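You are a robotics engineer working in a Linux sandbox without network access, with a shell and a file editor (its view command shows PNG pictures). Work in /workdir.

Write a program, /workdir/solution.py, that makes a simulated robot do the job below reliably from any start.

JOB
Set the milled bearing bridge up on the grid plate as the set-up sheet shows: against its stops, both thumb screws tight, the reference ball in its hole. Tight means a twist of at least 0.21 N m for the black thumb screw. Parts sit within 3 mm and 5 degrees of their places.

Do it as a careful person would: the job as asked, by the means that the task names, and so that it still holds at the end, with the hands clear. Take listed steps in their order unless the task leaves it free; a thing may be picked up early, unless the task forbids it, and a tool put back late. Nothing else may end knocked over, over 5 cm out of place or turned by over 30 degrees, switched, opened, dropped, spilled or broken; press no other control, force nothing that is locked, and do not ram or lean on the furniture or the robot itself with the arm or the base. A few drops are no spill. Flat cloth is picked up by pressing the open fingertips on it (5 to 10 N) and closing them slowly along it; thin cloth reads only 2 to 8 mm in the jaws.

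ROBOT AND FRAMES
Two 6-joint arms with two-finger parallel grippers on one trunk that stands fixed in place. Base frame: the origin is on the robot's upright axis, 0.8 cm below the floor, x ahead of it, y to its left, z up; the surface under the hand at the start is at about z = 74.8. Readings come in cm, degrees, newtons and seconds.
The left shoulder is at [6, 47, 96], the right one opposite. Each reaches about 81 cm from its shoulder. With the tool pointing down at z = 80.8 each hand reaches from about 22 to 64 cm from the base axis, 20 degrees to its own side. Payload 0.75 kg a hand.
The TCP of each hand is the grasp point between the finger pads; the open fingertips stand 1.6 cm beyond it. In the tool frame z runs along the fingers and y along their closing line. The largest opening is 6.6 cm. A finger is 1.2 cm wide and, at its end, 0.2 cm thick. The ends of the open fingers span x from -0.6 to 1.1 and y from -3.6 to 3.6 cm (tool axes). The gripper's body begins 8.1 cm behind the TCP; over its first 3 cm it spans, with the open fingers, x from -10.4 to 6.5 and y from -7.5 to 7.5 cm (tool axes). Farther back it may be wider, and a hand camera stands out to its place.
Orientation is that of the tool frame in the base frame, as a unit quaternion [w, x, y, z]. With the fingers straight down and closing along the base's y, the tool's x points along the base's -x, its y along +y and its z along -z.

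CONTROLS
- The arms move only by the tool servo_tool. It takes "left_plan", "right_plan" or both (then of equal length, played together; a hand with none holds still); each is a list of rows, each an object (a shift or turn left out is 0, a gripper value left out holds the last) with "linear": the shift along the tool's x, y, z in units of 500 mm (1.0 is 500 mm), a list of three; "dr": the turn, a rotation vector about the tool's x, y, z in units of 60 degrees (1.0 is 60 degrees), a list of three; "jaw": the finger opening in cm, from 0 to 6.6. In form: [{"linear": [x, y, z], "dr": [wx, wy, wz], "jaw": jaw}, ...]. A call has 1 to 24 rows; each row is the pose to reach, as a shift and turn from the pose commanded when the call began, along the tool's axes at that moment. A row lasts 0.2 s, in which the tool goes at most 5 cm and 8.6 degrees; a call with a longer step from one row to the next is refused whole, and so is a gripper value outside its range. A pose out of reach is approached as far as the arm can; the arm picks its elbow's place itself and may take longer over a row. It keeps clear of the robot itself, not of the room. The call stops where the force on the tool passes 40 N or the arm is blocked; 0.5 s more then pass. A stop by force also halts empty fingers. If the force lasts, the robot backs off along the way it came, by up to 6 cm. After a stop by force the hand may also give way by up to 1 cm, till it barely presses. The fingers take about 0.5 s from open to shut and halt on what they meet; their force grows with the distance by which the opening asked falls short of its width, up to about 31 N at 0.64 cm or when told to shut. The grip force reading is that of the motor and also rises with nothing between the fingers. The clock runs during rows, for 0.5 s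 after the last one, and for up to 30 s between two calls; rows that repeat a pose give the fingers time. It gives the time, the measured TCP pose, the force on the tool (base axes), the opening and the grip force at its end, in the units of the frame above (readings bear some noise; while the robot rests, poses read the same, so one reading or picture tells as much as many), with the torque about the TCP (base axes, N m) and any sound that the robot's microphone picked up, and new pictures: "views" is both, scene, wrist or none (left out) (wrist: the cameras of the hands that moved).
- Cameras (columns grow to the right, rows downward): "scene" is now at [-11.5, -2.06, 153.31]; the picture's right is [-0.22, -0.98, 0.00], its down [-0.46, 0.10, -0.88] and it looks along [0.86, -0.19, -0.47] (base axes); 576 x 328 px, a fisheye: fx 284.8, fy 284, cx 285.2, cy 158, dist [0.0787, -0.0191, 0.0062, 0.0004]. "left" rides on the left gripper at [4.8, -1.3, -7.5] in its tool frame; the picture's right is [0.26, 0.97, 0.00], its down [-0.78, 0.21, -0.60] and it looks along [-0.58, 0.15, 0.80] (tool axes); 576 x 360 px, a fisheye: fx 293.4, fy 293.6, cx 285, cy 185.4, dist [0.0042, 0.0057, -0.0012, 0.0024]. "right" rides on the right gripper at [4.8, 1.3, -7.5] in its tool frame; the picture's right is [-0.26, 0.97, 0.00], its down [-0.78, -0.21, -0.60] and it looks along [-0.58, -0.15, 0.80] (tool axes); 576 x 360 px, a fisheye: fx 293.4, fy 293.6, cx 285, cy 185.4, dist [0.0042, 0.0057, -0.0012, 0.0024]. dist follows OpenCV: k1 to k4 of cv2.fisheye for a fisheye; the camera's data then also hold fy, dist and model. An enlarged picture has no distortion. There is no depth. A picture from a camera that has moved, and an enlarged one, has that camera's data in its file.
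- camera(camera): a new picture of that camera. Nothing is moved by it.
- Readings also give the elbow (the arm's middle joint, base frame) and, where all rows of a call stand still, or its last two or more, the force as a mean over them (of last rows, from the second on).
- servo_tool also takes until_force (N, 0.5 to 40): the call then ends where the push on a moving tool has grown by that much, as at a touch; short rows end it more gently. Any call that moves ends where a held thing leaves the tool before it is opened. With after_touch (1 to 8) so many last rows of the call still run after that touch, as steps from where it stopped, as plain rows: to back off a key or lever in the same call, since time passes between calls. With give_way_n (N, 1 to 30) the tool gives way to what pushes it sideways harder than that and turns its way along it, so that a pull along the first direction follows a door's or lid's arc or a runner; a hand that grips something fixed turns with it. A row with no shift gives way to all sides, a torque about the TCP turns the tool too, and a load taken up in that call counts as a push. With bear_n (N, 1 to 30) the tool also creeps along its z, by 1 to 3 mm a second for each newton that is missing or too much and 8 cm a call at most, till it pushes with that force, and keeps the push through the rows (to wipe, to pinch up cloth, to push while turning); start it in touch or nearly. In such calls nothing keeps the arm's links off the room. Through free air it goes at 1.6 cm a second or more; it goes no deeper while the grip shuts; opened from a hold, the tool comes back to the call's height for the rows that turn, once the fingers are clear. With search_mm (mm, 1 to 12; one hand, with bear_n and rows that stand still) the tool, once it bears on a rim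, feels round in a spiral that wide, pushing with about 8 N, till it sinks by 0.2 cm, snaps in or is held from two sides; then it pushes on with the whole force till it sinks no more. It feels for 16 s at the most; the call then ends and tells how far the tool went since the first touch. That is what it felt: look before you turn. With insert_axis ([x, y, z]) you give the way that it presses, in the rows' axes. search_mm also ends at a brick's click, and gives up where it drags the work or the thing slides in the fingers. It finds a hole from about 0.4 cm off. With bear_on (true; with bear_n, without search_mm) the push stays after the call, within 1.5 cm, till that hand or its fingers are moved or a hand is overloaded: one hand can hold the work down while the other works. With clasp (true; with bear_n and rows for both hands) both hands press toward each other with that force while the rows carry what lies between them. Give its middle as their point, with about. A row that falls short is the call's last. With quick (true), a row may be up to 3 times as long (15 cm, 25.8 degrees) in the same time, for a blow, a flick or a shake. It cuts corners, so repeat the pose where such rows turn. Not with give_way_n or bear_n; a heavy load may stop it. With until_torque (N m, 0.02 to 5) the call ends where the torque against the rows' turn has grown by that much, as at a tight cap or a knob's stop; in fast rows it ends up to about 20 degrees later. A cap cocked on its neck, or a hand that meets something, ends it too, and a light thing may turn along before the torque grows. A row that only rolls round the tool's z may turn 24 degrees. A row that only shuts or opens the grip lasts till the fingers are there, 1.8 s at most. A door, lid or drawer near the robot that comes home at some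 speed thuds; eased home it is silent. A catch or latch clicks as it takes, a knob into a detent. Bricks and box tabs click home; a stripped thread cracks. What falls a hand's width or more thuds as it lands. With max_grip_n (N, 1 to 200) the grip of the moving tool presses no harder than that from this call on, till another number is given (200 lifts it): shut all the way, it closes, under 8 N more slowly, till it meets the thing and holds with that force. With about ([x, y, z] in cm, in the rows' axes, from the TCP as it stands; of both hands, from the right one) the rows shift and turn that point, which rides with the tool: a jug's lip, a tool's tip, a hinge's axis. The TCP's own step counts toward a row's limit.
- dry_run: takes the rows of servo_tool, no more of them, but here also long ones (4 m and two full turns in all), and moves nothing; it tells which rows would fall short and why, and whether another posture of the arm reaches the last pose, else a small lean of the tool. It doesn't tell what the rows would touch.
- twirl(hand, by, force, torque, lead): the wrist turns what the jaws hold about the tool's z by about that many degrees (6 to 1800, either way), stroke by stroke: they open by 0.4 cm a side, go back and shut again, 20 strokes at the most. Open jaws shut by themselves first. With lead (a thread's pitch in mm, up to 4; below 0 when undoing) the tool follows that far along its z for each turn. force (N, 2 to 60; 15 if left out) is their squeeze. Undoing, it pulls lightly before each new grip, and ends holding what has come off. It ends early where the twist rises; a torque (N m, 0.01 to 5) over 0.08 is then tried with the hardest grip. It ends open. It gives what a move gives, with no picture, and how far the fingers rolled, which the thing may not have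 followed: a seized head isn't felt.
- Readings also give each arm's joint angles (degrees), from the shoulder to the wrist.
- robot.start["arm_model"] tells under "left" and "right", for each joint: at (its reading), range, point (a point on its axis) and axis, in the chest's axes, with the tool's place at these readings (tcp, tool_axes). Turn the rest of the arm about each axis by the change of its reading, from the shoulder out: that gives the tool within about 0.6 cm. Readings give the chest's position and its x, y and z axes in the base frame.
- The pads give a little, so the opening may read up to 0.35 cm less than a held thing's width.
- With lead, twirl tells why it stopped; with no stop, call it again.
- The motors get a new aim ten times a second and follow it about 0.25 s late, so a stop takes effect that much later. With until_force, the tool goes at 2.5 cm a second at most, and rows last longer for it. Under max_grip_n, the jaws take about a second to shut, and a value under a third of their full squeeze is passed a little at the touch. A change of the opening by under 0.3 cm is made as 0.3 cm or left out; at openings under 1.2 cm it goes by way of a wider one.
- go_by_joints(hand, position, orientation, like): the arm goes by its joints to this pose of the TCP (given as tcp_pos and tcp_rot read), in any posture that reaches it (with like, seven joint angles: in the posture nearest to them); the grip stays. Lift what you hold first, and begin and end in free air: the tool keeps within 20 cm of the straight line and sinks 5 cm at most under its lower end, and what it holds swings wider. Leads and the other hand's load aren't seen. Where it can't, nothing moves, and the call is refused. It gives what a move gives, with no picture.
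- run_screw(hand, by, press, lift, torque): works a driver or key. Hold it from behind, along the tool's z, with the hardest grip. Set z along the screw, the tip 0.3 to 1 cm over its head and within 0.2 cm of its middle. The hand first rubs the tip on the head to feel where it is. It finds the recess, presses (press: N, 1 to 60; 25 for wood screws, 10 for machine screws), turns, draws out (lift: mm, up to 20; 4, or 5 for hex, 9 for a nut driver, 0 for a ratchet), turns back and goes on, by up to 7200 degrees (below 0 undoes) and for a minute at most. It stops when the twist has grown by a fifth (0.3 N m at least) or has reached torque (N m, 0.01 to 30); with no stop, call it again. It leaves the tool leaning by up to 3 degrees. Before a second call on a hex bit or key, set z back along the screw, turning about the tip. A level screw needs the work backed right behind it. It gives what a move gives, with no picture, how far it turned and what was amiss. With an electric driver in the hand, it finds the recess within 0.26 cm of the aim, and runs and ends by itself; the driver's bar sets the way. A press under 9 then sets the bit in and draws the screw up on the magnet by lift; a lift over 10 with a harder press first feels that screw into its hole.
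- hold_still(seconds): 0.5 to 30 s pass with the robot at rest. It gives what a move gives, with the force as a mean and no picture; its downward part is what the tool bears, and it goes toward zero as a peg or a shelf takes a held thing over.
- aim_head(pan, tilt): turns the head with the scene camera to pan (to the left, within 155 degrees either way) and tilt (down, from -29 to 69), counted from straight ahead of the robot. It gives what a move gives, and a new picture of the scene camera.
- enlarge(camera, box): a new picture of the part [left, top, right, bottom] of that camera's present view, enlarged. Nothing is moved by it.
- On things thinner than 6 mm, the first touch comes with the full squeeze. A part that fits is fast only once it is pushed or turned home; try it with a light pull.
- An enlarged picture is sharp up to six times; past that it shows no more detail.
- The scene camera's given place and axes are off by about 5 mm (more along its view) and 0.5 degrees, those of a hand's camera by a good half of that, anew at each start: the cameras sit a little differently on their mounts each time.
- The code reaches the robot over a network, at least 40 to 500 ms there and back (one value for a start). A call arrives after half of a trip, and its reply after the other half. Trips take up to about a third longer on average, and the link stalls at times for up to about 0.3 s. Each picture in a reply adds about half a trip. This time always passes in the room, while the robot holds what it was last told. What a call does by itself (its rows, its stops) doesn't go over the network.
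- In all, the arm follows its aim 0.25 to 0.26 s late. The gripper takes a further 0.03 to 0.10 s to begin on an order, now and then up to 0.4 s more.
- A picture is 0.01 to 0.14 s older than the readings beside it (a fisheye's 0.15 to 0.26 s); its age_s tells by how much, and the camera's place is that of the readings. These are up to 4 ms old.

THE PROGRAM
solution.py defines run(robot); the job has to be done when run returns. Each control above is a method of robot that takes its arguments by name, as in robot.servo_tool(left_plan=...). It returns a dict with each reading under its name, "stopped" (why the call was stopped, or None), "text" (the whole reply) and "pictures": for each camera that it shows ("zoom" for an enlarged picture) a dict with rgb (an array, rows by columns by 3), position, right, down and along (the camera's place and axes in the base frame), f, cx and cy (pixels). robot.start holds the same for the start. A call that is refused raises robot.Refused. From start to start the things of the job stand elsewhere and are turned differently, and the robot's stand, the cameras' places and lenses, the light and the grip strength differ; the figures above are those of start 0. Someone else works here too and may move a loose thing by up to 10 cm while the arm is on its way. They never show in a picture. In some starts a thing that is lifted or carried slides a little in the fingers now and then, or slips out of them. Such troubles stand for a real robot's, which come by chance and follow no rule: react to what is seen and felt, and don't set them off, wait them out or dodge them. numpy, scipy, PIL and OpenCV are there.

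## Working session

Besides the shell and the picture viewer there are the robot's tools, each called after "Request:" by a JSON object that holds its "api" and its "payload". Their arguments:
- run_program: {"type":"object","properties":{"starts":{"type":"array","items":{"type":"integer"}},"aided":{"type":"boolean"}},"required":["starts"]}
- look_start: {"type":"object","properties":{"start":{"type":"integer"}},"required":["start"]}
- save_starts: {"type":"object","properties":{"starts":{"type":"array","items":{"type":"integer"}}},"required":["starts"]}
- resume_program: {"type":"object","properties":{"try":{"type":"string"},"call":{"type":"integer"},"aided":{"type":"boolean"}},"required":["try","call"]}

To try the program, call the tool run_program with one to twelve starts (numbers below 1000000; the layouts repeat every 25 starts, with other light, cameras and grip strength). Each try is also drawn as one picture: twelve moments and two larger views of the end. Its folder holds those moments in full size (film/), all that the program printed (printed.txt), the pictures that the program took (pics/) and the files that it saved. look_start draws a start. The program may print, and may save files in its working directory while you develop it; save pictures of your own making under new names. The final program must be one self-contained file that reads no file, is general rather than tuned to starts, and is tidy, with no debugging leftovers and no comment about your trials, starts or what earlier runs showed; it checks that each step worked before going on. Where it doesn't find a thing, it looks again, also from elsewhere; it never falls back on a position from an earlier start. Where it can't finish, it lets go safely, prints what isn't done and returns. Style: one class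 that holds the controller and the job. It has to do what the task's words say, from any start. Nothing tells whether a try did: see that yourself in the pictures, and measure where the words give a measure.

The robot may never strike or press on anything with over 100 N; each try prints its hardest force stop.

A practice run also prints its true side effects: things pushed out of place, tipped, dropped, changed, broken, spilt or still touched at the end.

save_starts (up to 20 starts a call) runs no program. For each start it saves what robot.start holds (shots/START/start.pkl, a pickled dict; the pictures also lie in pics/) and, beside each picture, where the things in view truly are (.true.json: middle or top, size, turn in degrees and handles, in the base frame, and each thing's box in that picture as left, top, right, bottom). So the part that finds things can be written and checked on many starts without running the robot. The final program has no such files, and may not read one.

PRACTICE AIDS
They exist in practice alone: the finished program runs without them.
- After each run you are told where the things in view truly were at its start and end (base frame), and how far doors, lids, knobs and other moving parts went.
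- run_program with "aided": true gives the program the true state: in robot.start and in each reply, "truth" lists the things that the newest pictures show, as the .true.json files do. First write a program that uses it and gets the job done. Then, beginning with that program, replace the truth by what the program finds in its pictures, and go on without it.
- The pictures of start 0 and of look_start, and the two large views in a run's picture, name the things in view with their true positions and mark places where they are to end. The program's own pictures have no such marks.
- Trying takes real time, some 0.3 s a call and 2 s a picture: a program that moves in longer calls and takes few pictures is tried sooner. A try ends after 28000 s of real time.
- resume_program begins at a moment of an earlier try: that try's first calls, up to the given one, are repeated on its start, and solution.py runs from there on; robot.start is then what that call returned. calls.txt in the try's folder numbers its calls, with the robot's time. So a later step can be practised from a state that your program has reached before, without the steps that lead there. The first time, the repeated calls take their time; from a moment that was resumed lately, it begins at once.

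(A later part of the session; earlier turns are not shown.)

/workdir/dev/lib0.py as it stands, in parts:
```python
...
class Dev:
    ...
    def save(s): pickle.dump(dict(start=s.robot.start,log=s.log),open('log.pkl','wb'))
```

Request:
{"api": "run_program", "payload": {"starts": [631,661,622,699,678,637]}}

```text
start 631: the program ran to its end; ended at 1257 s after 492 calls; force stops 0; side effects: none; picture: runs/070_start631/film.png
truly, at the start (base frame, cm): blue support middle [55.5, -38.7, 76.5], turned -123.0 degrees; red stop pin middle [53.2, -42.2, 77.4], turned -123.0 degrees; blue support middle [50.9, -45.7, 76.5], turned -123.0 degrees; red stop pin middle [59.5, -41.3, 77.4], turned -123.0 degrees; blue support middle [57.2, -44.9, 76.5], turned -123.0 degrees; red stop pin middle [54.9, -48.4, 77.4], turned -123.0 degrees; reference ball middle [52.6, -51.9, 78.4], turned -123.0 degrees; milled bearing bridge middle [12.5, -70.6, 75.8], turned -141.0 degrees; yellow clamp middle [27.0, -88.7, 77.6], turned -123.0 degrees; yellow clamp middle [31.6, -91.7, 77.6], turned -123.0 degrees; black thumb screw middle [20.8, -98.2, 78.4], turned -123.0 degrees; black thumb screw middle [25.3, -101.2, 78.4], turned -123.0 degrees
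truly, at the end (base frame, cm): red stop pin middle [41.4, -60.8, 77.7], turned -151.0 degrees; blue support middle [38.1, -65.9, 76.7], turned -167.0 degrees; red stop pin middle [44.8, -66.7, 77.7], turned 157.0 degrees; reference ball middle [39.0, -80.9, 78.6], turned -167.0 degrees; milled bearing bridge middle [39.4, -68.4, 79.8], turned -123.0 degrees; yellow clamp middle [35.3, -75.7, 77.7], turned 54.0 degrees; yellow clamp middle [44.3, -62.0, 77.7], turned -123.0 degrees; black thumb screw middle [35.7, -75.1, 79.1], turned -159.0 degrees; black thumb screw middle [43.9, -62.5, 79.1], turned -142.0 degrees
The bridge is set up as the sheet shows.

start 661: the program ran to its end; ended at 1017 s after 466 calls; force stops 0; side effects: none; picture: runs/070_start661/film.png
truly, at the start (base frame, cm): blue support middle [68.7, -41.7, 76.4], turned -134.0 degrees; red stop pin middle [65.7, -44.7, 77.4], turned -134.0 degrees; blue support middle [62.8, -47.7, 76.4], turned -134.0 degrees; red stop pin middle [72.1, -45.1, 77.4], turned -134.0 degrees; blue support middle [69.2, -48.1, 76.4], turned -134.0 degrees; red stop pin middle [66.2, -51.1, 77.4], turned -134.0 degrees; reference ball middle [63.3, -54.1, 78.4], turned -134.0 degrees; milled bearing bridge middle [22.5, -66.0, 75.8], turned -158.0 degrees; yellow clamp middle [31.1, -85.3, 77.5], turned -134.0 degrees; yellow clamp middle [35.0, -89.1, 77.5], turned -134.0 degrees; black thumb screw middle [27.0, -97.2, 78.3], turned -134.0 degrees
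truly, at the end (base frame, cm): blue support middle [44.3, -71.5, 76.6], turned -147.0 degrees; red stop pin middle [50.6, -60.8, 77.6], turned -114.0 degrees; blue support middle [46.3, -65.0, 76.6], turned -135.0 degrees; red stop pin middle [52.8, -67.2, 77.7], turned -173.0 degrees; reference ball middle [44.4, -79.9, 78.6], turned -156.0 degrees; milled bearing bridge middle [47.1, -67.8, 79.8], turned -134.0 degrees; yellow clamp middle [41.7, -74.1, 77.7], turned 44.0 degrees; yellow clamp middle [53.3, -62.4, 77.7], turned -133.0 degrees; black thumb screw middle [52.7, -62.9, 79.1], turned -115.0 degrees; black thumb screw middle [42.2, -73.6, 79.1], turned -143.0 degrees
The bridge is set up as the sheet shows.

start 622: the program ran to its end; ended at 981 s after 456 calls; force stops 0; side effects: none; picture: runs/070_start622/film.png
truly, at the start (base frame, cm): blue support middle [68.4, -30.1, 76.7], turned -125.0 degrees; red stop pin middle [65.9, -33.5, 77.6], turned -125.0 degrees; blue support middle [63.5, -37.0, 76.7], turned -125.0 degrees; red stop pin middle [72.3, -32.8, 77.6], turned -125.0 degrees; blue support middle [69.9, -36.3, 76.7], turned -125.0 degrees; red stop pin middle [67.5, -39.7, 77.6], turned -125.0 degrees; reference ball middle [65.0, -43.2, 78.6], turned -125.0 degrees; milled bearing bridge middle [26.1, -65.0, 76.0], turned -130.0 degrees; yellow clamp middle [38.4, -79.2, 77.7], turned -125.0 degrees; yellow clamp middle [42.8, -82.3, 77.7], turned -125.0 degrees; black thumb screw middle [31.9, -88.5, 78.5], turned -125.0 degrees; black thumb screw middle [36.3, -91.6, 78.5], turned -125.0 degrees
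truly, at the end (base frame, cm): red stop pin middle [56.8, -57.8, 77.8], turned -152.0 degrees; blue support middle [54.3, -56.0, 76.8], turned -123.0 degrees; red stop pin middle [53.6, -51.8, 77.9], turned 174.0 degrees; blue support middle [50.1, -56.8, 76.9], turned 168.0 degrees; red stop pin middle [51.6, -65.1, 77.8], turned 168.0 degrees; reference ball middle [50.6, -71.7, 78.8], turned -169.0 degrees; milled bearing bridge middle [51.4, -59.4, 80.0], turned -125.0 degrees; yellow clamp middle [47.1, -66.5, 77.9], turned 54.0 degrees; yellow clamp middle [56.5, -53.0, 77.9], turned -124.0 degrees; black thumb screw middle [56.0, -53.6, 79.3], turned -121.0 degrees; black thumb screw middle [47.4, -65.8, 79.3], turned -142.0 degrees
The bridge is set up as the sheet shows.

start 699: the program ran to its end; ended at 1654 s after 689 calls; force stops 2, the hardest at 40 N; side effects: none; picture: runs/070_start699/film.png
truly, at the start (base frame, cm): red stop pin middle [60.7, 17.9, 77.6], turned -81.0 degrees; blue support middle [61.3, 13.8, 76.7], turned -81.0 degrees; red stop pin middle [62.0, 9.6, 77.6], turned -81.0 degrees; reference ball middle [62.6, 5.5, 78.6], turned -81.0 degrees; milled bearing bridge middle [52.4, -39.7, 76.0], turned -82.0 degrees; yellow clamp middle [68.2, -39.0, 77.8], turned -81.0 degrees; yellow clamp middle [73.5, -38.2, 77.8], turned -81.0 degrees; black thumb screw middle [69.8, -50.3, 78.6], turned -81.0 degrees; black thumb screw middle [75.2, -49.5, 78.6], turned -81.0 degrees
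truly, at the end (base frame, cm): blue support middle [61.1, -14.6, 76.9], turned -147.0 degrees; red stop pin middle [60.3, -8.7, 77.9], turned -149.0 degrees; red stop pin middle [66.7, -10.8, 77.9], turned -149.0 degrees; reference ball middle [71.8, -25.2, 78.8], turned -149.0 degrees; milled bearing bridge middle [63.9, -15.7, 80.0], turned -82.0 degrees; yellow clamp middle [65.5, -23.8, 78.0], turned 101.0 degrees; yellow clamp middle [63.1, -7.5, 78.0], turned -81.0 degrees; black thumb screw middle [63.2, -8.3, 79.4], turned -98.0 degrees; black thumb screw middle [65.5, -23.1, 79.4], turned -68.0 degrees
The bridge is set up as the sheet shows.

start 678: the program ran to its end; ended at 1398 s after 635 calls; force stops 0; side effects: none; picture: runs/070_start678/film.png
truly, at the start (base frame, cm): blue support middle [50.7, 16.2, 76.6], turned -77.0 degrees; red stop pin middle [51.7, 12.1, 77.5], turned -77.0 degrees; blue support middle [52.7, 8.0, 76.6], turned -77.0 degrees; red stop pin middle [55.4, 17.3, 77.5], turned -77.0 degrees; blue support middle [56.4, 13.2, 76.6], turned -77.0 degrees; red stop pin middle [57.3, 9.1, 77.5], turned -77.0 degrees; reference ball middle [58.3, 5.0, 78.5], turned -77.0 degrees; milled bearing bridge middle [45.6, -36.9, 75.9], turned -94.0 degrees; yellow clamp middle [67.6, -38.9, 77.6], turned -77.0 degrees; yellow clamp middle [72.8, -37.7, 77.6], turned -77.0 degrees; black thumb screw middle [70.2, -49.9, 78.4], turned -77.0 degrees; black thumb screw middle [75.5, -48.7, 78.4], turned -77.0 degrees
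truly, at the end (base frame, cm): blue support middle [62.9, -20.3, 76.7], turned -131.0 degrees; red stop pin middle [63.8, -10.9, 77.8], turned -122.0 degrees; blue support middle [60.8, -11.5, 76.7], turned -126.0 degrees; blue support middle [58.6, -15.2, 76.7], turned -142.0 degrees; red stop pin middle [57.2, -9.3, 77.8], turned -138.0 degrees; reference ball middle [70.1, -24.8, 78.7], turned -67.0 degrees; milled bearing bridge middle [61.3, -15.9, 79.9], turned -77.0 degrees; yellow clamp middle [60.0, -7.9, 77.8], turned -75.0 degrees; yellow clamp middle [63.7, -23.9, 77.8], turned 105.0 degrees; black thumb screw middle [60.1, -8.7, 79.2], turned -66.0 degrees; black thumb screw middle [63.6, -23.3, 79.2], turned -84.0 degrees
The bridge is set up as the sheet shows.

start 637: the program ran to its end; ended at 1112 s after 322 calls; force stops 0; side effects: grid bridge is still touched; picture: runs/070_start637/film.png
truly, at the start (base frame, cm): blue support middle [58.5, -12.9, 75.7], turned -126.0 degrees; red stop pin middle [56.1, -16.3, 76.7], turned -126.0 degrees; red stop pin middle [62.4, -15.7, 76.7], turned -126.0 degrees; blue support middle [60.0, -19.1, 75.7], turned -126.0 degrees; reference ball middle [55.0, -25.9, 77.7], turned -126.0 degrees; milled bearing bridge middle [21.1, -56.7, 75.1], turned -123.0 degrees; yellow clamp middle [27.8, -61.6, 76.8], turned -126.0 degrees; yellow clamp middle [32.2, -64.8, 76.8], turned -126.0 degrees; black thumb screw middle [21.2, -70.8, 77.6], turned -126.0 degrees; black thumb screw middle [25.5, -74.0, 77.6], turned -126.0 degrees; leaflet middle [52.3, -77.3, 86.7], turned -129.0 degrees
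truly, at the end (base frame, cm): blue support middle [39.9, -39.3, 75.9], turned 152.0 degrees; red stop pin middle [46.5, -40.4, 76.9], turned -171.0 degrees; blue support middle [44.1, -38.6, 75.9], turned -145.0 degrees; red stop pin middle [43.4, -34.5, 76.9], turned 177.0 degrees; blue support middle [38.8, -45.9, 75.9], turned 144.0 degrees; red stop pin middle [41.2, -47.7, 76.9], turned 170.0 degrees; reference ball middle [55.0, -25.9, 77.7], turned -126.0 degrees; milled bearing bridge middle [20.4, -60.7, 76.7], turned -131.0 degrees; yellow clamp middle [27.9, -61.7, 76.8], turned -126.0 degrees; yellow clamp middle [32.2, -64.8, 76.8], turned -126.0 degrees; black thumb screw middle [21.2, -70.8, 77.6], turned -126.0 degrees; black thumb screw middle [25.5, -74.0, 77.6], turned -126.0 degrees; leaflet middle [52.3, -77.3, 86.7], turned -129.0 degrees
Stopped: no bridge was found that a hand can bring to its place.
Not done: the bridge at the stops.
Not done: the clamp at A3.
Not done: the clamp at H3.
Not done: the screw at B3.
Not done: the screw at G3.
Not done: the ball at H5.
```

View /workdir/runs/070_start637/film.png

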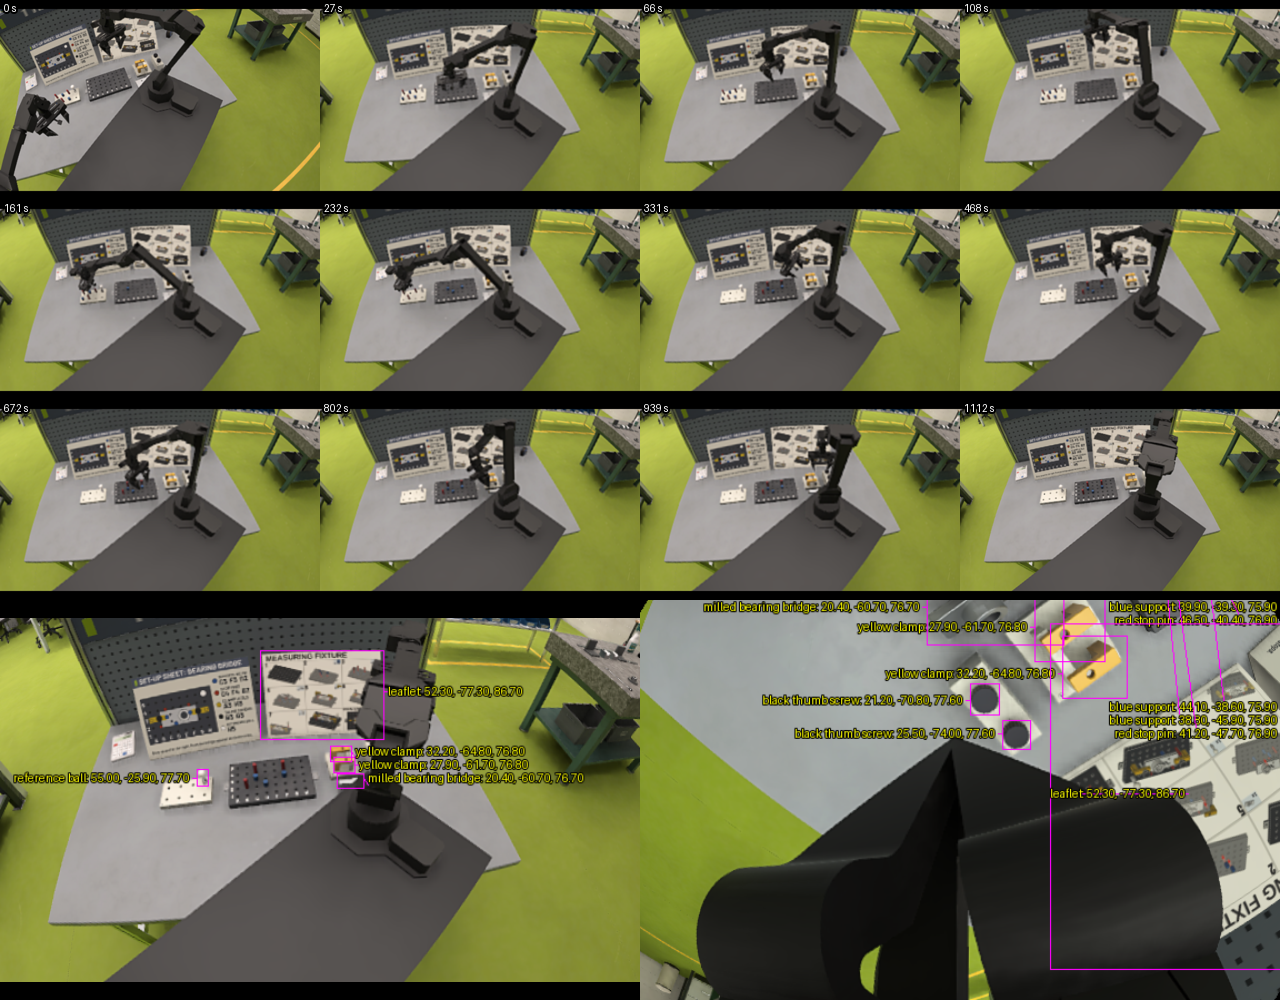

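```bash
cd /workdir && ls runs/070_start637 runs/070_start637/film; ls runs/070_start637/pics | grep png | tail -120 | tr '\n' ' '; sed -n 180,330p runs/070_start637/calls.txt | cut -c1-150
```

```text
runs/070_start637:
calls.txt
film
film.png
pics
printed.txt
solution.py

runs/070_start637/film:
00_0s.png
01_27s.png
02_66s.png
03_108s.png
04_161s.png
05_232s.png
06_331s.png
07_468s.png
08_672s.png
09_802s.png
10_939s.png
11_1112s.png
035_zoom.png 036_zoom.png 038_zoom.png 039_zoom.png 040_zoom.png 045_right.png 048_right.png 051_right.png 054_right.png 057_right.png 061_right.png 065_right.png 068_zoom.png 072_zoom.png 081_right.png 082_zoom.png 088_zoom.png 091_zoom.png 100_right.png 101_zoom.png 108_zoom.png 112_zoom.png 120_right.png 121_zoom.png 130_zoom.png 134_zoom.png 142_right.png 143_zoom.png 148_zoom.png 151_zoom.png 159_right.png 160_zoom.png 165_zoom.png 169_zoom.png 177_right.png 178_zoom.png 185_zoom.png 189_zoom.png 199_zoom.png 200_zoom.png 201_zoom.png 202_zoom.png 204_zoom.png 205_zoom.png 206_zoom.png 211_zoom.png 213_zoom.png 217_zoom.png 218_zoom.png 219_zoom.png 221_zoom.png 224_right.png 227_right.png 230_right.png 233_right.png 235_right.png 238_right.png 240_right.png 243_right.png 245_right.png 248_zoom.png 251_zoom.png 254_zoom.png 256_zoom.png 260_zoom.png 261_zoom.png 262_zoom.png 263_zoom.png 264_zoom.png 265_zoom.png 266_zoom.png 268_zoom.png 269_zoom.png 270_zoom.png 271_zoom.png 274_right.png 277_zoom.png 279_zoom.png 281_zoom.png 283_right.png 286_right.png 289_right.png 291_right.png 293_zoom.png 295_right.png 298_right.png 300_right.png 302_right.png 306_zoom.png 308_zoom.png 311_zoom.png 313_zoom.png 317_zoom.png 318_zoom.png 319_zoom.png 320_zoom.png 321_zoom.png 322_zoom.png 323_zoom.png 327_zoom.png 332_zoom.png 333_zoom.png 334_zoom.png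 335_zoom.png 338_right.png 340_zoom.png 342_zoom.png 345_right.png 348_right.png 350_right.png 352_right.png 355_zoom.png 357_right.png 359_right.png 361_right.png 363_right.png 367_zoom.png 369_zoom.png 372_zoom.png 374_zoom.png 180 401.7 s enlarge
181 409.6 s enlarge
182 413.2 s enlarge
183 419.9 s enlarge
184 422.8 s go_by_joints
185 426.2 s servo_tool
186 426.2 s camera
187 439.4 s servo_tool
188 439.4 s camera
189 453.0 s servo_tool
190 453.8 s go_by_joints
191 453.8 s camera
192 467.8 s servo_tool
193 467.9 s camera
194 485.0 s servo_tool
195 485.0 s camera
196 499.1 s servo_tool
197 499.1 s camera
198 515.4 s servo_tool
199 515.5 s camera
200 528.2 s servo_tool
201 528.3 s camera
202 541.4 s servo_tool
203 541.4 s camera
204 553.8 s servo_tool
205 555.6 s servo_tool
206 555.7 s enlarge
207 565.1 s servo_tool
208 565.2 s enlarge
209 576.6 s servo_tool
210 580.8 s servo_tool
211 580.9 s enlarge
212 589.9 s servo_tool
213 590.0 s enlarge
214 599.5 s servo_tool
215 601.1 s go_by_joints
216 601.2 s enlarge
217 608.6 s enlarge
218 616.3 s enlarge
219 620.3 s enlarge
220 624.4 s enlarge
221 628.4 s enlarge
222 631.5 s enlarge
223 633.4 s enlarge
224 641.4 s enlarge
225 645.0 s enlarge
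226 651.1 s enlarge
227 653.9 s go_by_joints
228 657.4 s servo_tool
229 657.5 s camera
230 671.6 s servo_tool
231 671.7 s enlarge
232 674.1 s servo_tool
233 674.1 s enlarge
234 676.6 s servo_tool
235 676.7 s enlarge
236 681.4 s servo_tool
237 681.5 s camera
238 694.8 s servo_tool
239 695.5 s go_by_joints
240 695.6 s camera
241 710.0 s servo_tool
242 710.1 s camera
243 726.0 s servo_tool
244 726.0 s camera
245 739.0 s servo_tool
246 739.0 s enlarge
247 743.6 s servo_tool
248 743.6 s camera
249 760.2 s servo_tool
250 760.3 s camera
251 773.1 s servo_tool
252 773.2 s camera
253 786.6 s servo_tool
254 786.7 s camera
255 799.8 s servo_tool
256 801.5 s servo_tool
257 801.6 s enlarge
258 810.5 s servo_tool
259 810.6 s enlarge
260 821.9 s servo_tool
261 826.0 s servo_tool
262 826.1 s enlarge
263 835.1 s servo_tool
264 835.2 s enlarge
265 844.2 s servo_tool
266 845.9 s go_by_joints
267 846.0 s enlarge
268 852.3 s enlarge
269 860.0 s enlarge
270 864.5 s enlarge
271 868.9 s enlarge
272 872.9 s enlarge
273 875.9 s enlarge
274 878.2 s go_by_joints
275 883.6 s servo_tool
276 886.0 s servo_tool
277 886.1 s enlarge
278 888.8 s servo_tool
279 890.5 s go_by_joints
280 892.1 s go_by_joints
281 892.2 s enlarge
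282 900.5 s enlarge
283 904.3 s enlarge
284 910.7 s enlarge
285 913.7 s go_by_joints
286 917.2 s servo_tool
287 917.2 s camera
288 931.9 s servo_tool
289 932.0 s enlarge
290 934.7 s servo_tool
291 934.8 s enlarge
292 938.5 s servo_tool
293 938.6 s camera
294 952.1 s servo_tool
295 952.9 s go_by_joints
296 953.0 s camera
297 966.6 s servo_tool
298 966.7 s camera
299 984.6 s servo_tool
300 984.6 s camera
301 998.3 s servo_tool
302 998.4 s enlarge
303 1003.1 s servo_tool
304 1003.1 s camera
305 1019.0 s servo_tool
306 1019.0 s camera
307 1033.0 s servo_tool
308 1033.1 s camera
309 1047.9 s servo_tool
310 1047.9 s camera
311 1061.7 s servo_tool
312 1063.4 s servo_tool
313 1063.5 s enlarge
314 1073.6 s servo_tool
315 1073.6 s enlarge
316 1086.0 s servo_tool
317 1090.2 s servo_tool
318 1090.2 s enlarge
319 1100.2 s servo_tool
320 1100.3 s enlarge
321 1110.3 s servo_tool
322 1112.0 s go_by_joints
```

```bash
cd /workdir && python3 -c "
from PIL import Image
import glob
fs=['035_zoom','036_zoom','045_right','048_right','051_right','054_right','057_right','061_right','065_right','068_zoom','224_right','227_right','230_right','233_right','235_right','238_right','248_zoom','251_zoom','277_zoom','279_zoom']
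W=Image.new('RGB',(5*384,4*260))
from PIL import ImageDraw
for i,f in enumerate(fs):
    im=Image.open('runs/070_start637/pics/%s.png'%f); im.thumbnail((384,260)); ImageDraw.Draw(im).text((3,3),f,fill=(255,0,0)); W.paste(im,((i%5)*384,(i//5)*260))
W.save('/tmp/m.png')
"; sed -n 1,75p runs/070_start637/calls.txt | tr '\n' ';'
```

```text
1 2.5 s go_by_joints;2 4.5 s go_by_joints;3 6.5 s go_by_joints;4 8.2 s aim_head;5 8.7 s enlarge;6 10.4 s aim_head;7 11.0 s enlarge;8 11.8 s go_by_joints;9 17.0 s servo_tool;10 17.1 s camera;11 22.2 s servo_tool;12 22.3 s camera;13 27.4 s servo_tool;14 27.4 s camera;15 30.9 s servo_tool;16 30.9 s camera;17 37.5 s servo_tool;18 38.3 s servo_tool;19 38.4 s camera;20 40.8 s servo_tool;21 42.7 s go_by_joints;22 42.8 s enlarge;23 44.7 s enlarge;24 46.4 s enlarge;25 49.3 s enlarge;26 50.6 s enlarge;27 52.3 s enlarge;28 53.1 s enlarge;29 55.2 s enlarge;30 56.8 s enlarge;31 58.6 s enlarge;32 59.2 s enlarge;33 61.1 s go_by_joints;34 66.3 s servo_tool;35 66.3 s camera;36 71.5 s servo_tool;37 71.5 s camera;38 77.4 s servo_tool;39 77.4 s camera;40 84.5 s servo_tool;41 84.5 s camera;42 90.7 s servo_tool;43 90.7 s camera;44 99.0 s servo_tool;45 99.9 s servo_tool;46 100.0 s camera;47 107.5 s servo_tool;48 112.7 s servo_tool;49 112.8 s camera;50 117.9 s servo_tool;51 118.0 s enlarge;52 124.2 s servo_tool;53 129.6 s servo_tool;54 129.7 s enlarge;55 131.8 s servo_tool;56 134.2 s servo_tool;57 135.4 s servo_tool;58 138.0 s servo_tool;59 143.4 s servo_tool;60 144.2 s servo_tool;61 144.2 s camera;62 144.4 s enlarge;63 146.7 s servo_tool;64 148.5 s servo_tool;65 149.7 s servo_tool;66 152.1 s servo_tool;67 152.1 s enlarge;68 158.0 s servo_tool;69 159.0 s servo_tool;70 159.1 s enlarge;71 161.5 s servo_tool;72 163.8 s servo_tool;73 165.0 s servo_tool;74 167.6 s servo_tool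;75 173.0 s servo_tool;
```

View /tmp/m.png

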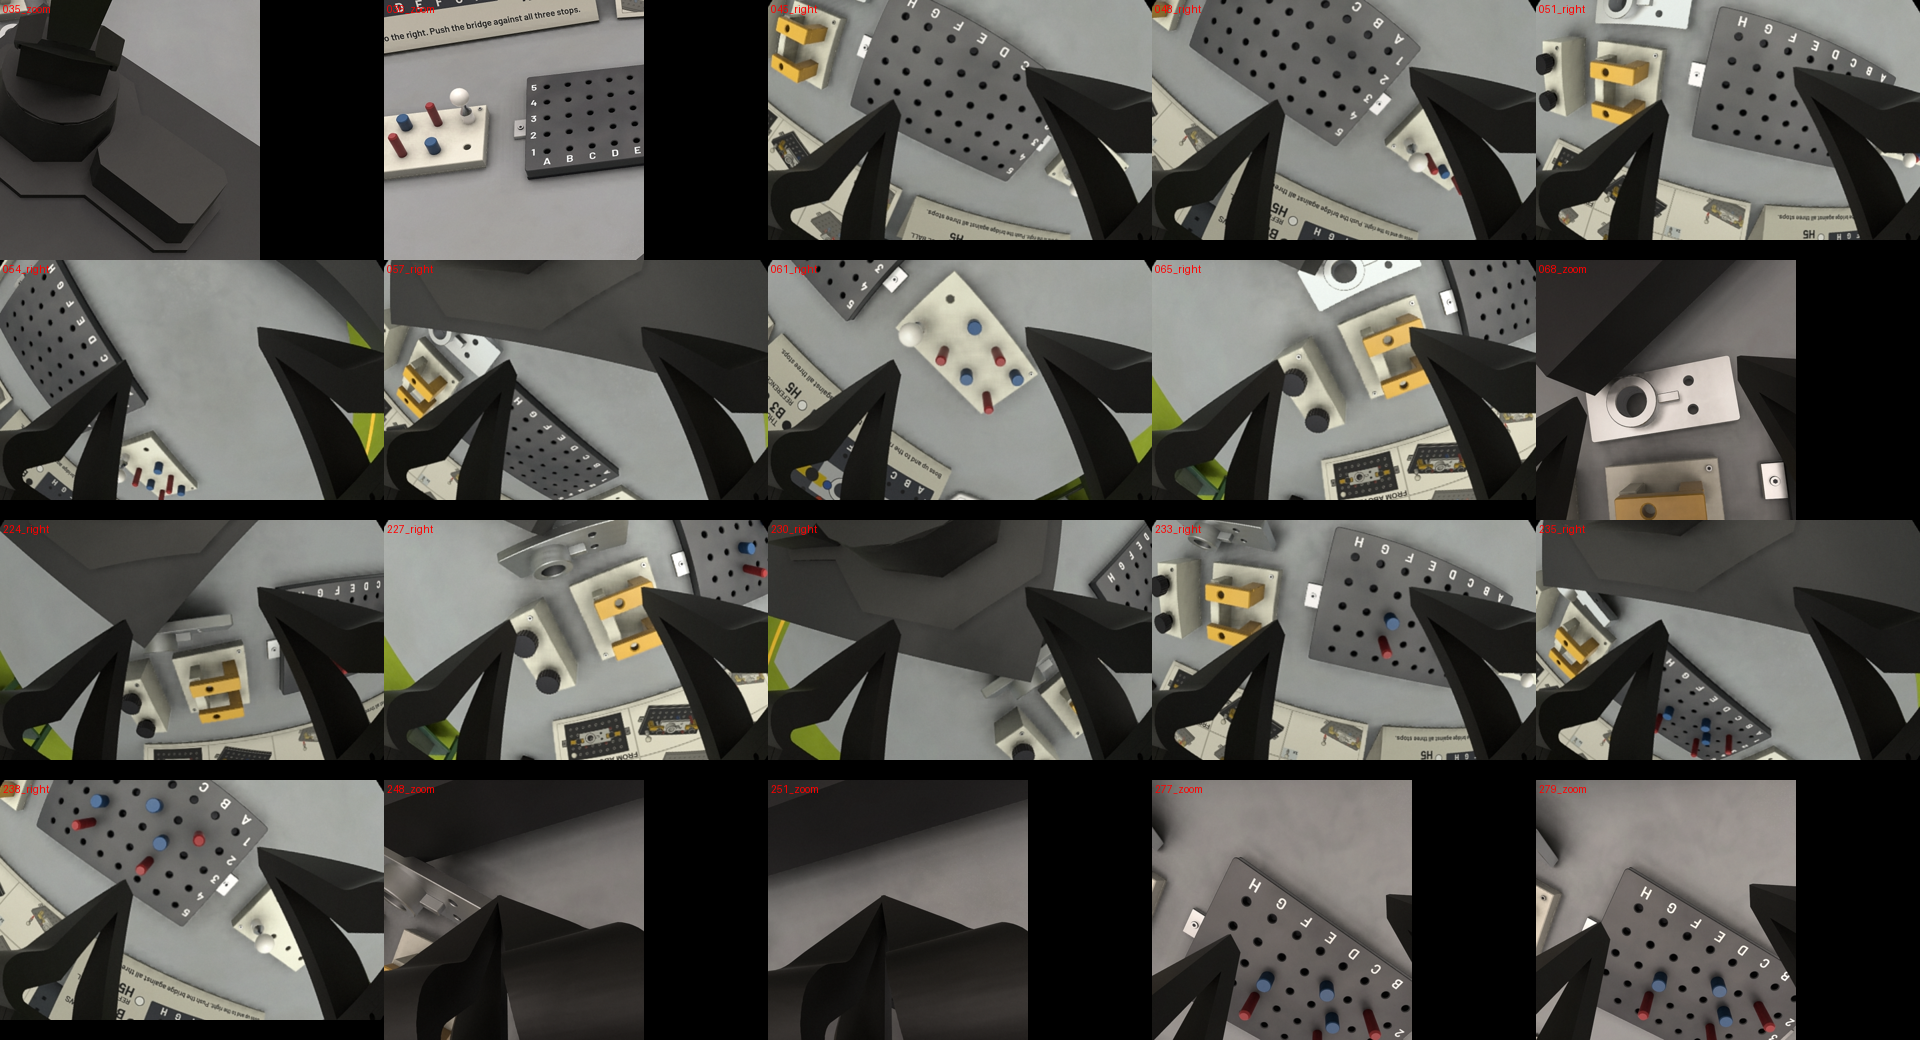

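```bash
cd /workdir && python3 -c "
from PIL import Image
import glob
fs=['185_zoom','189_zoom','199_zoom','200_zoom','201_zoom','202_zoom','204_zoom','211_zoom','213_zoom','217_zoom']
W=Image.new('RGB',(5*384,2*384))
from PIL import ImageDraw
for i,f in enumerate(fs):
    im=Image.open('runs/070_start637/pics/%s.png'%f); im.thumbnail((384,384)); ImageDraw.Draw(im).text((3,3),f,fill=(255,0,0)); W.paste(im,((i%5)*384,(i//5)*384))
W.save('/tmp/m.png')
"; sed -n 150,182p runs/070_start637/calls.txt | tr '\n' ';'; cat dev/src/50_control.py
```

```text
150 322.6 s servo_tool;151 325.0 s servo_tool;152 325.1 s enlarge;153 330.8 s servo_tool;154 335.8 s servo_tool;155 335.9 s enlarge;156 338.1 s servo_tool;157 340.7 s servo_tool;158 342.4 s servo_tool;159 344.3 s servo_tool;160 348.1 s servo_tool;161 349.5 s servo_tool;162 350.2 s go_by_joints;163 352.0 s go_by_joints;164 352.0 s enlarge;165 359.3 s enlarge;166 366.6 s enlarge;167 371.1 s enlarge;168 375.4 s enlarge;169 379.4 s enlarge;170 382.9 s enlarge;171 385.4 s go_by_joints;172 390.8 s servo_tool;173 393.4 s servo_tool;174 393.4 s enlarge;175 395.5 s servo_tool;176 395.6 s enlarge;177 398.3 s servo_tool;178 400.0 s go_by_joints;179 401.6 s go_by_joints;180 401.7 s enlarge;181 409.6 s enlarge;182 413.2 s enlarge;
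# ---------------------------------------------------------------- the controller and the job

class SetUp:
    """The controller and the job. A step that does not work raises RuntimeError and is tried again."""

    def __init__(self, robot):
        self.robot = robot
        self.arms = [Record(name=name, side=side, root=np.eye(4), offset=np.zeros(6), flex=np.zeros(6), fix=np.eye(4),
                            shoulder=np.add(robot.start["chest position"], robot.start["arm_model"][name]["point"][1]),
                            lens=picture(robot.start["pictures"][name]), views=[],
                            aim=None, jaw=OPEN, wide=OPEN, load=None, parked=False)
                     for name, side in (("left", 1), ("right", -1))]
        self.note(robot.start)
        for arm in self.arms:
            arm.mount = arm.told_mount = inverse(arm.told) @ arm.lens.given
        self.rest = FOLDED              # how an arm waits
        self.base = None                # the robot's base frame
        self.scene = None               # the head camera's view
        self.drifts = []                # how far the hand had the bridge wrong, each time that it laid it on
        self.fixed = [body(PLATE), body(GROUND, frame([0, 0, BENCH]))]
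        self.fences = [body(GROUND, frame([0, BACK, BENCH], rot("x", 63)))]     # the sheets that stand behind the plate
        self.parts = [Record(kind=kind, shape=SHAPES[kind], grips=grips_for(kind), grip=None, tried=[], twists=[],
                             pose=None, home=None, last=None, in_hand=None, goal=goal, done=False)
                      for kind, _, goal in SHEET]

    # ------------------------------------------------------------ readings

    def call(self, control, **arguments):
        try:
            reply = getattr(self.robot, control)(**arguments)
        except self.robot.Refused as refusal:
            raise RuntimeError(f"{control} was refused: {refusal}") from refusal
        self.note(reply)
        return reply

    def note(self, reply):
        for arm in self.arms:
            if f"{arm.name}_tcp_pos" in reply:
                w, *xyz = reply[f"{arm.name}_tcp_rot"]
                arm.told = frame(reply[f"{arm.name}_tcp_pos"], Rotation.from_quat([*xyz, w]).as_matrix())
                arm.q = backward(frame(-arm.shoulder) @ arm.told)
                arm.gap = reply[f"{arm.name}_finger_gap"]
                arm.wrench = np.r_[reply[f"{arm.name}_wrist_force"], reply[f"{arm.name}_ft_torque"]]

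    def tool(self, arm, q=None):
        """Where the tool truly is when the joints read q."""
        q = arm.q if q is None else q
        return arm.fix @ arm.root @ forward(q + arm.offset + arm.flex * weight_torques(q))

    def joints(self, arm, T):
        """What the joints read when the tool truly is at T."""
        q = backward(inverse(arm.fix @ arm.root) @ T) - arm.offset
        return q - arm.flex * weight_torques(q)

    # ------------------------------------------------------------ moving

    def jump(self, arm, q):
        """Sends the arm to the aim q by an absolute order, so that its aim is known afterwards."""
        T = frame(arm.shoulder) @ forward(q)
        like = np.insert(q * [-arm.side, 1, 1, -arm.side, 1, -arm.side], 2, 0)
        self.call("go_by_joints", hand=arm.name, position=T[:3, 3].tolist(), like=like.tolist(),
                  orientation=np.roll(Rotation.from_matrix(T[:3, :3]).as_quat(), 1).tolist())
        arm.aim = np.array(q, float)

    def steady(self, arm):
        """Makes the arm's aim known again, which a stop of either arm may have changed."""
        self.jump(arm, arm.q - trailing(weight_torques(arm.q), 0))

    def play(self, arm, rows, **options):
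        """Runs rows of joint aims and jaw openings. Tells whether the twist ended them."""
        steps, last = [], arm.aim
        for aim, jaw in rows:
            aim = np.clip(aim, LOWEST_AIM, HIGHEST_AIM)
            step = inverse(forward(last)) @ forward(aim)
            count = int(max(length(step[:3, 3]) / 4.5, length(turn_vector(step[:3, :3])) / 7.5)) + 1
            steps += [(last + (aim - last) * (k + 1) / count, jaw) for k in range(count)]
            last = aim
        arm.parked = False
        for first in range(0, len(steps), 24):
            part = steps[first:first + 24]
            moves = inverse(forward(arm.aim)) @ forward(np.array([aim for aim, _ in part]))
            plan = [{"linear": (T[:3, 3] / 50).tolist(), "dr": (turn_vector(T[:3, :3]) / 60).tolist(), "jaw": float(jaw)}
                    for T, (_, jaw) in zip(moves, part)]
            reply = self.call("servo_tool", **{f"{arm.name}_plan": plan}, **options)
            arm.aim, arm.jaw = part[-1]
            if reply["stopped"]:
                arm.aim = arm.q
                if "until_torque" not in options:
                    raise RuntimeError(f"the {arm.name} arm was stopped: {reply['stopped']}")
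                return True
            if "out of reach" in reply["text"]:
                self.steady(arm)
                return self.play(arm, steps[first + 24:], **options)
        return False

    def aims(self, arm, path):
        weight = BRIDGE_WEIGHT if arm.load and arm.load.kind == "bridge" else 0
        return list(aims_along(arm.q, path) + yielding(np.vstack([arm.q, path]), [0, 0, weight]))

    def drive(self, arm, path, jaw=None):
        self.play(arm, [(aim, arm.jaw if jaw is None else jaw) for aim in self.aims(arm, path)])

    def line(self, arm, *poses, pace=0.6):
        """Joint angles that lead the tool straight from each pose to the next, by about pace cm a row."""
        legs = [between(A, B, pace, 4 * pace) for A, B in zip(poses, poses[1:]) if not np.allclose(A, B)]
        return self.joints(arm, np.concatenate([*legs, poses[-1][None]]))

    def glide(self, arm, *poses, pace=0.6):
        self.drive(arm, self.line(arm, self.tool(arm), *poses, pace=pace))

    def jaws(self, arm, jaw, **options):
        self.play(arm, [(arm.aim, jaw)] * 2, **options)

    def bodies(self, without):
        return self.fixed + [part for part in self.parts if part.pose is not None and part is not without]

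    def travel(self, arm, T, jaw=None):
        """Goes up, across and down to T, no higher than it takes to clear everything."""
        for other in self.arms:
            if other is not arm:
                self.park(other)
        if arm.parked:
            self.steady(arm)
        here, balls = self.tool(arm), hand_balls(max(arm.gap, jaw or 0))
        if arm.load:
            balls = np.vstack([balls, np.pad(at(arm.load.in_hand, arm.load.shape.skin), ((0, 0), (0, 1)))])
        for level in min(here[2, 3], T[2, 3]) + np.arange(0, 16, 1.5):
            A, B = (raised(X, max(level - X[2, 3], 0)) for X in (here, T))
            start, end = self.joints(arm, A), self.joints(arm, B)
            if clearance(self.bodies(None) + self.fences, self.tool(arm, np.linspace(start, end, 40)), balls).min() > 1.3:
                break
        self.drive(arm, np.vstack([self.line(arm, here, A, pace=1.2), sweep(start, end),
                                   self.line(arm, B, T, pace=1.2)]), jaw)

    def settle(self, arm, T, point, slack, height=0.7, way=UP):
        """Comes down to T; where that point of the tool ends beside the way through its place, it tries again."""
        aimed = T
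        for attempt in range(6):
            self.glide(arm, raised(aimed, height), aimed, pace=0.5)
            miss = at(T, point) - at(self.tool(arm), point)
            aside = miss - way * miss[2] / way[2]
            if max(abs(T[:3, 1] @ aside) / slack, length(aside) / max(slack, 0.12)) < 1 + attempt / 5:
                break
            aimed = frame(miss / (attempt + 1.7)) @ aimed

    def sink(self, arm, height, push=0.0, short=0.65):
        """Goes on straight down till the TCP is at that height, and presses for a moment with that force."""
        here = self.tool(arm)
        path = self.line(arm, here, raised(here, height - here[2, 3]), pace=0.35)
        aims = self.aims(arm, path)
        if push:
            aims[-1:-1] = [aims[-2] + yielding(path[-1], -push * part * UP) for part in (0.5, 1, 1, 1, 0.3)]
        self.play(arm, [(aim, arm.jaw) for aim in aims])
        if self.tool(arm)[2, 3] > height + short:
            raise RuntimeError(f"the {arm.name} hand did not get down")

    def dip(self, arm, angle):
        """Lowers the arm by the shoulder alone: joints that stick and slip in turn would make the tool waver."""
        path = arm.q + SHOULDER * angle * np.vstack([eased(4), 1])
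        self.play(arm, [(np.where(SHOULDER, aim, arm.aim), arm.jaw) for aim in self.aims(arm, path)])

    def rise(self, arm):
        """Lifts the hand clear, and draws it back as it does so: a stretched arm's friction reads as a great force."""
        here = self.tool(arm)
        if arm.views and here[2, 3] < 13:
            height = 14 - here[2, 3]
            straight = min(5.5 if arm.load and arm.load.kind == "screw" else 2.5, height)
            back = 2 * unit((arm.root - here)[:3, 3] * [1, 1, 0])
            self.glide(arm, raised(here, straight), frame(back + height * UP) @ here, pace=1.0)

    def park(self, arm):
        if not arm.parked:
            self.rise(arm)
            rest = self.rest * [arm.side, 1, 1, 1, 1, 1]
            for q in np.linspace(arm.q, rest, int(abs(rest[0] - arm.q[0]) / 80) + 2)[1:]:
                self.jump(arm, q)
            arm.parked, arm.fix = True, np.eye(4)
```

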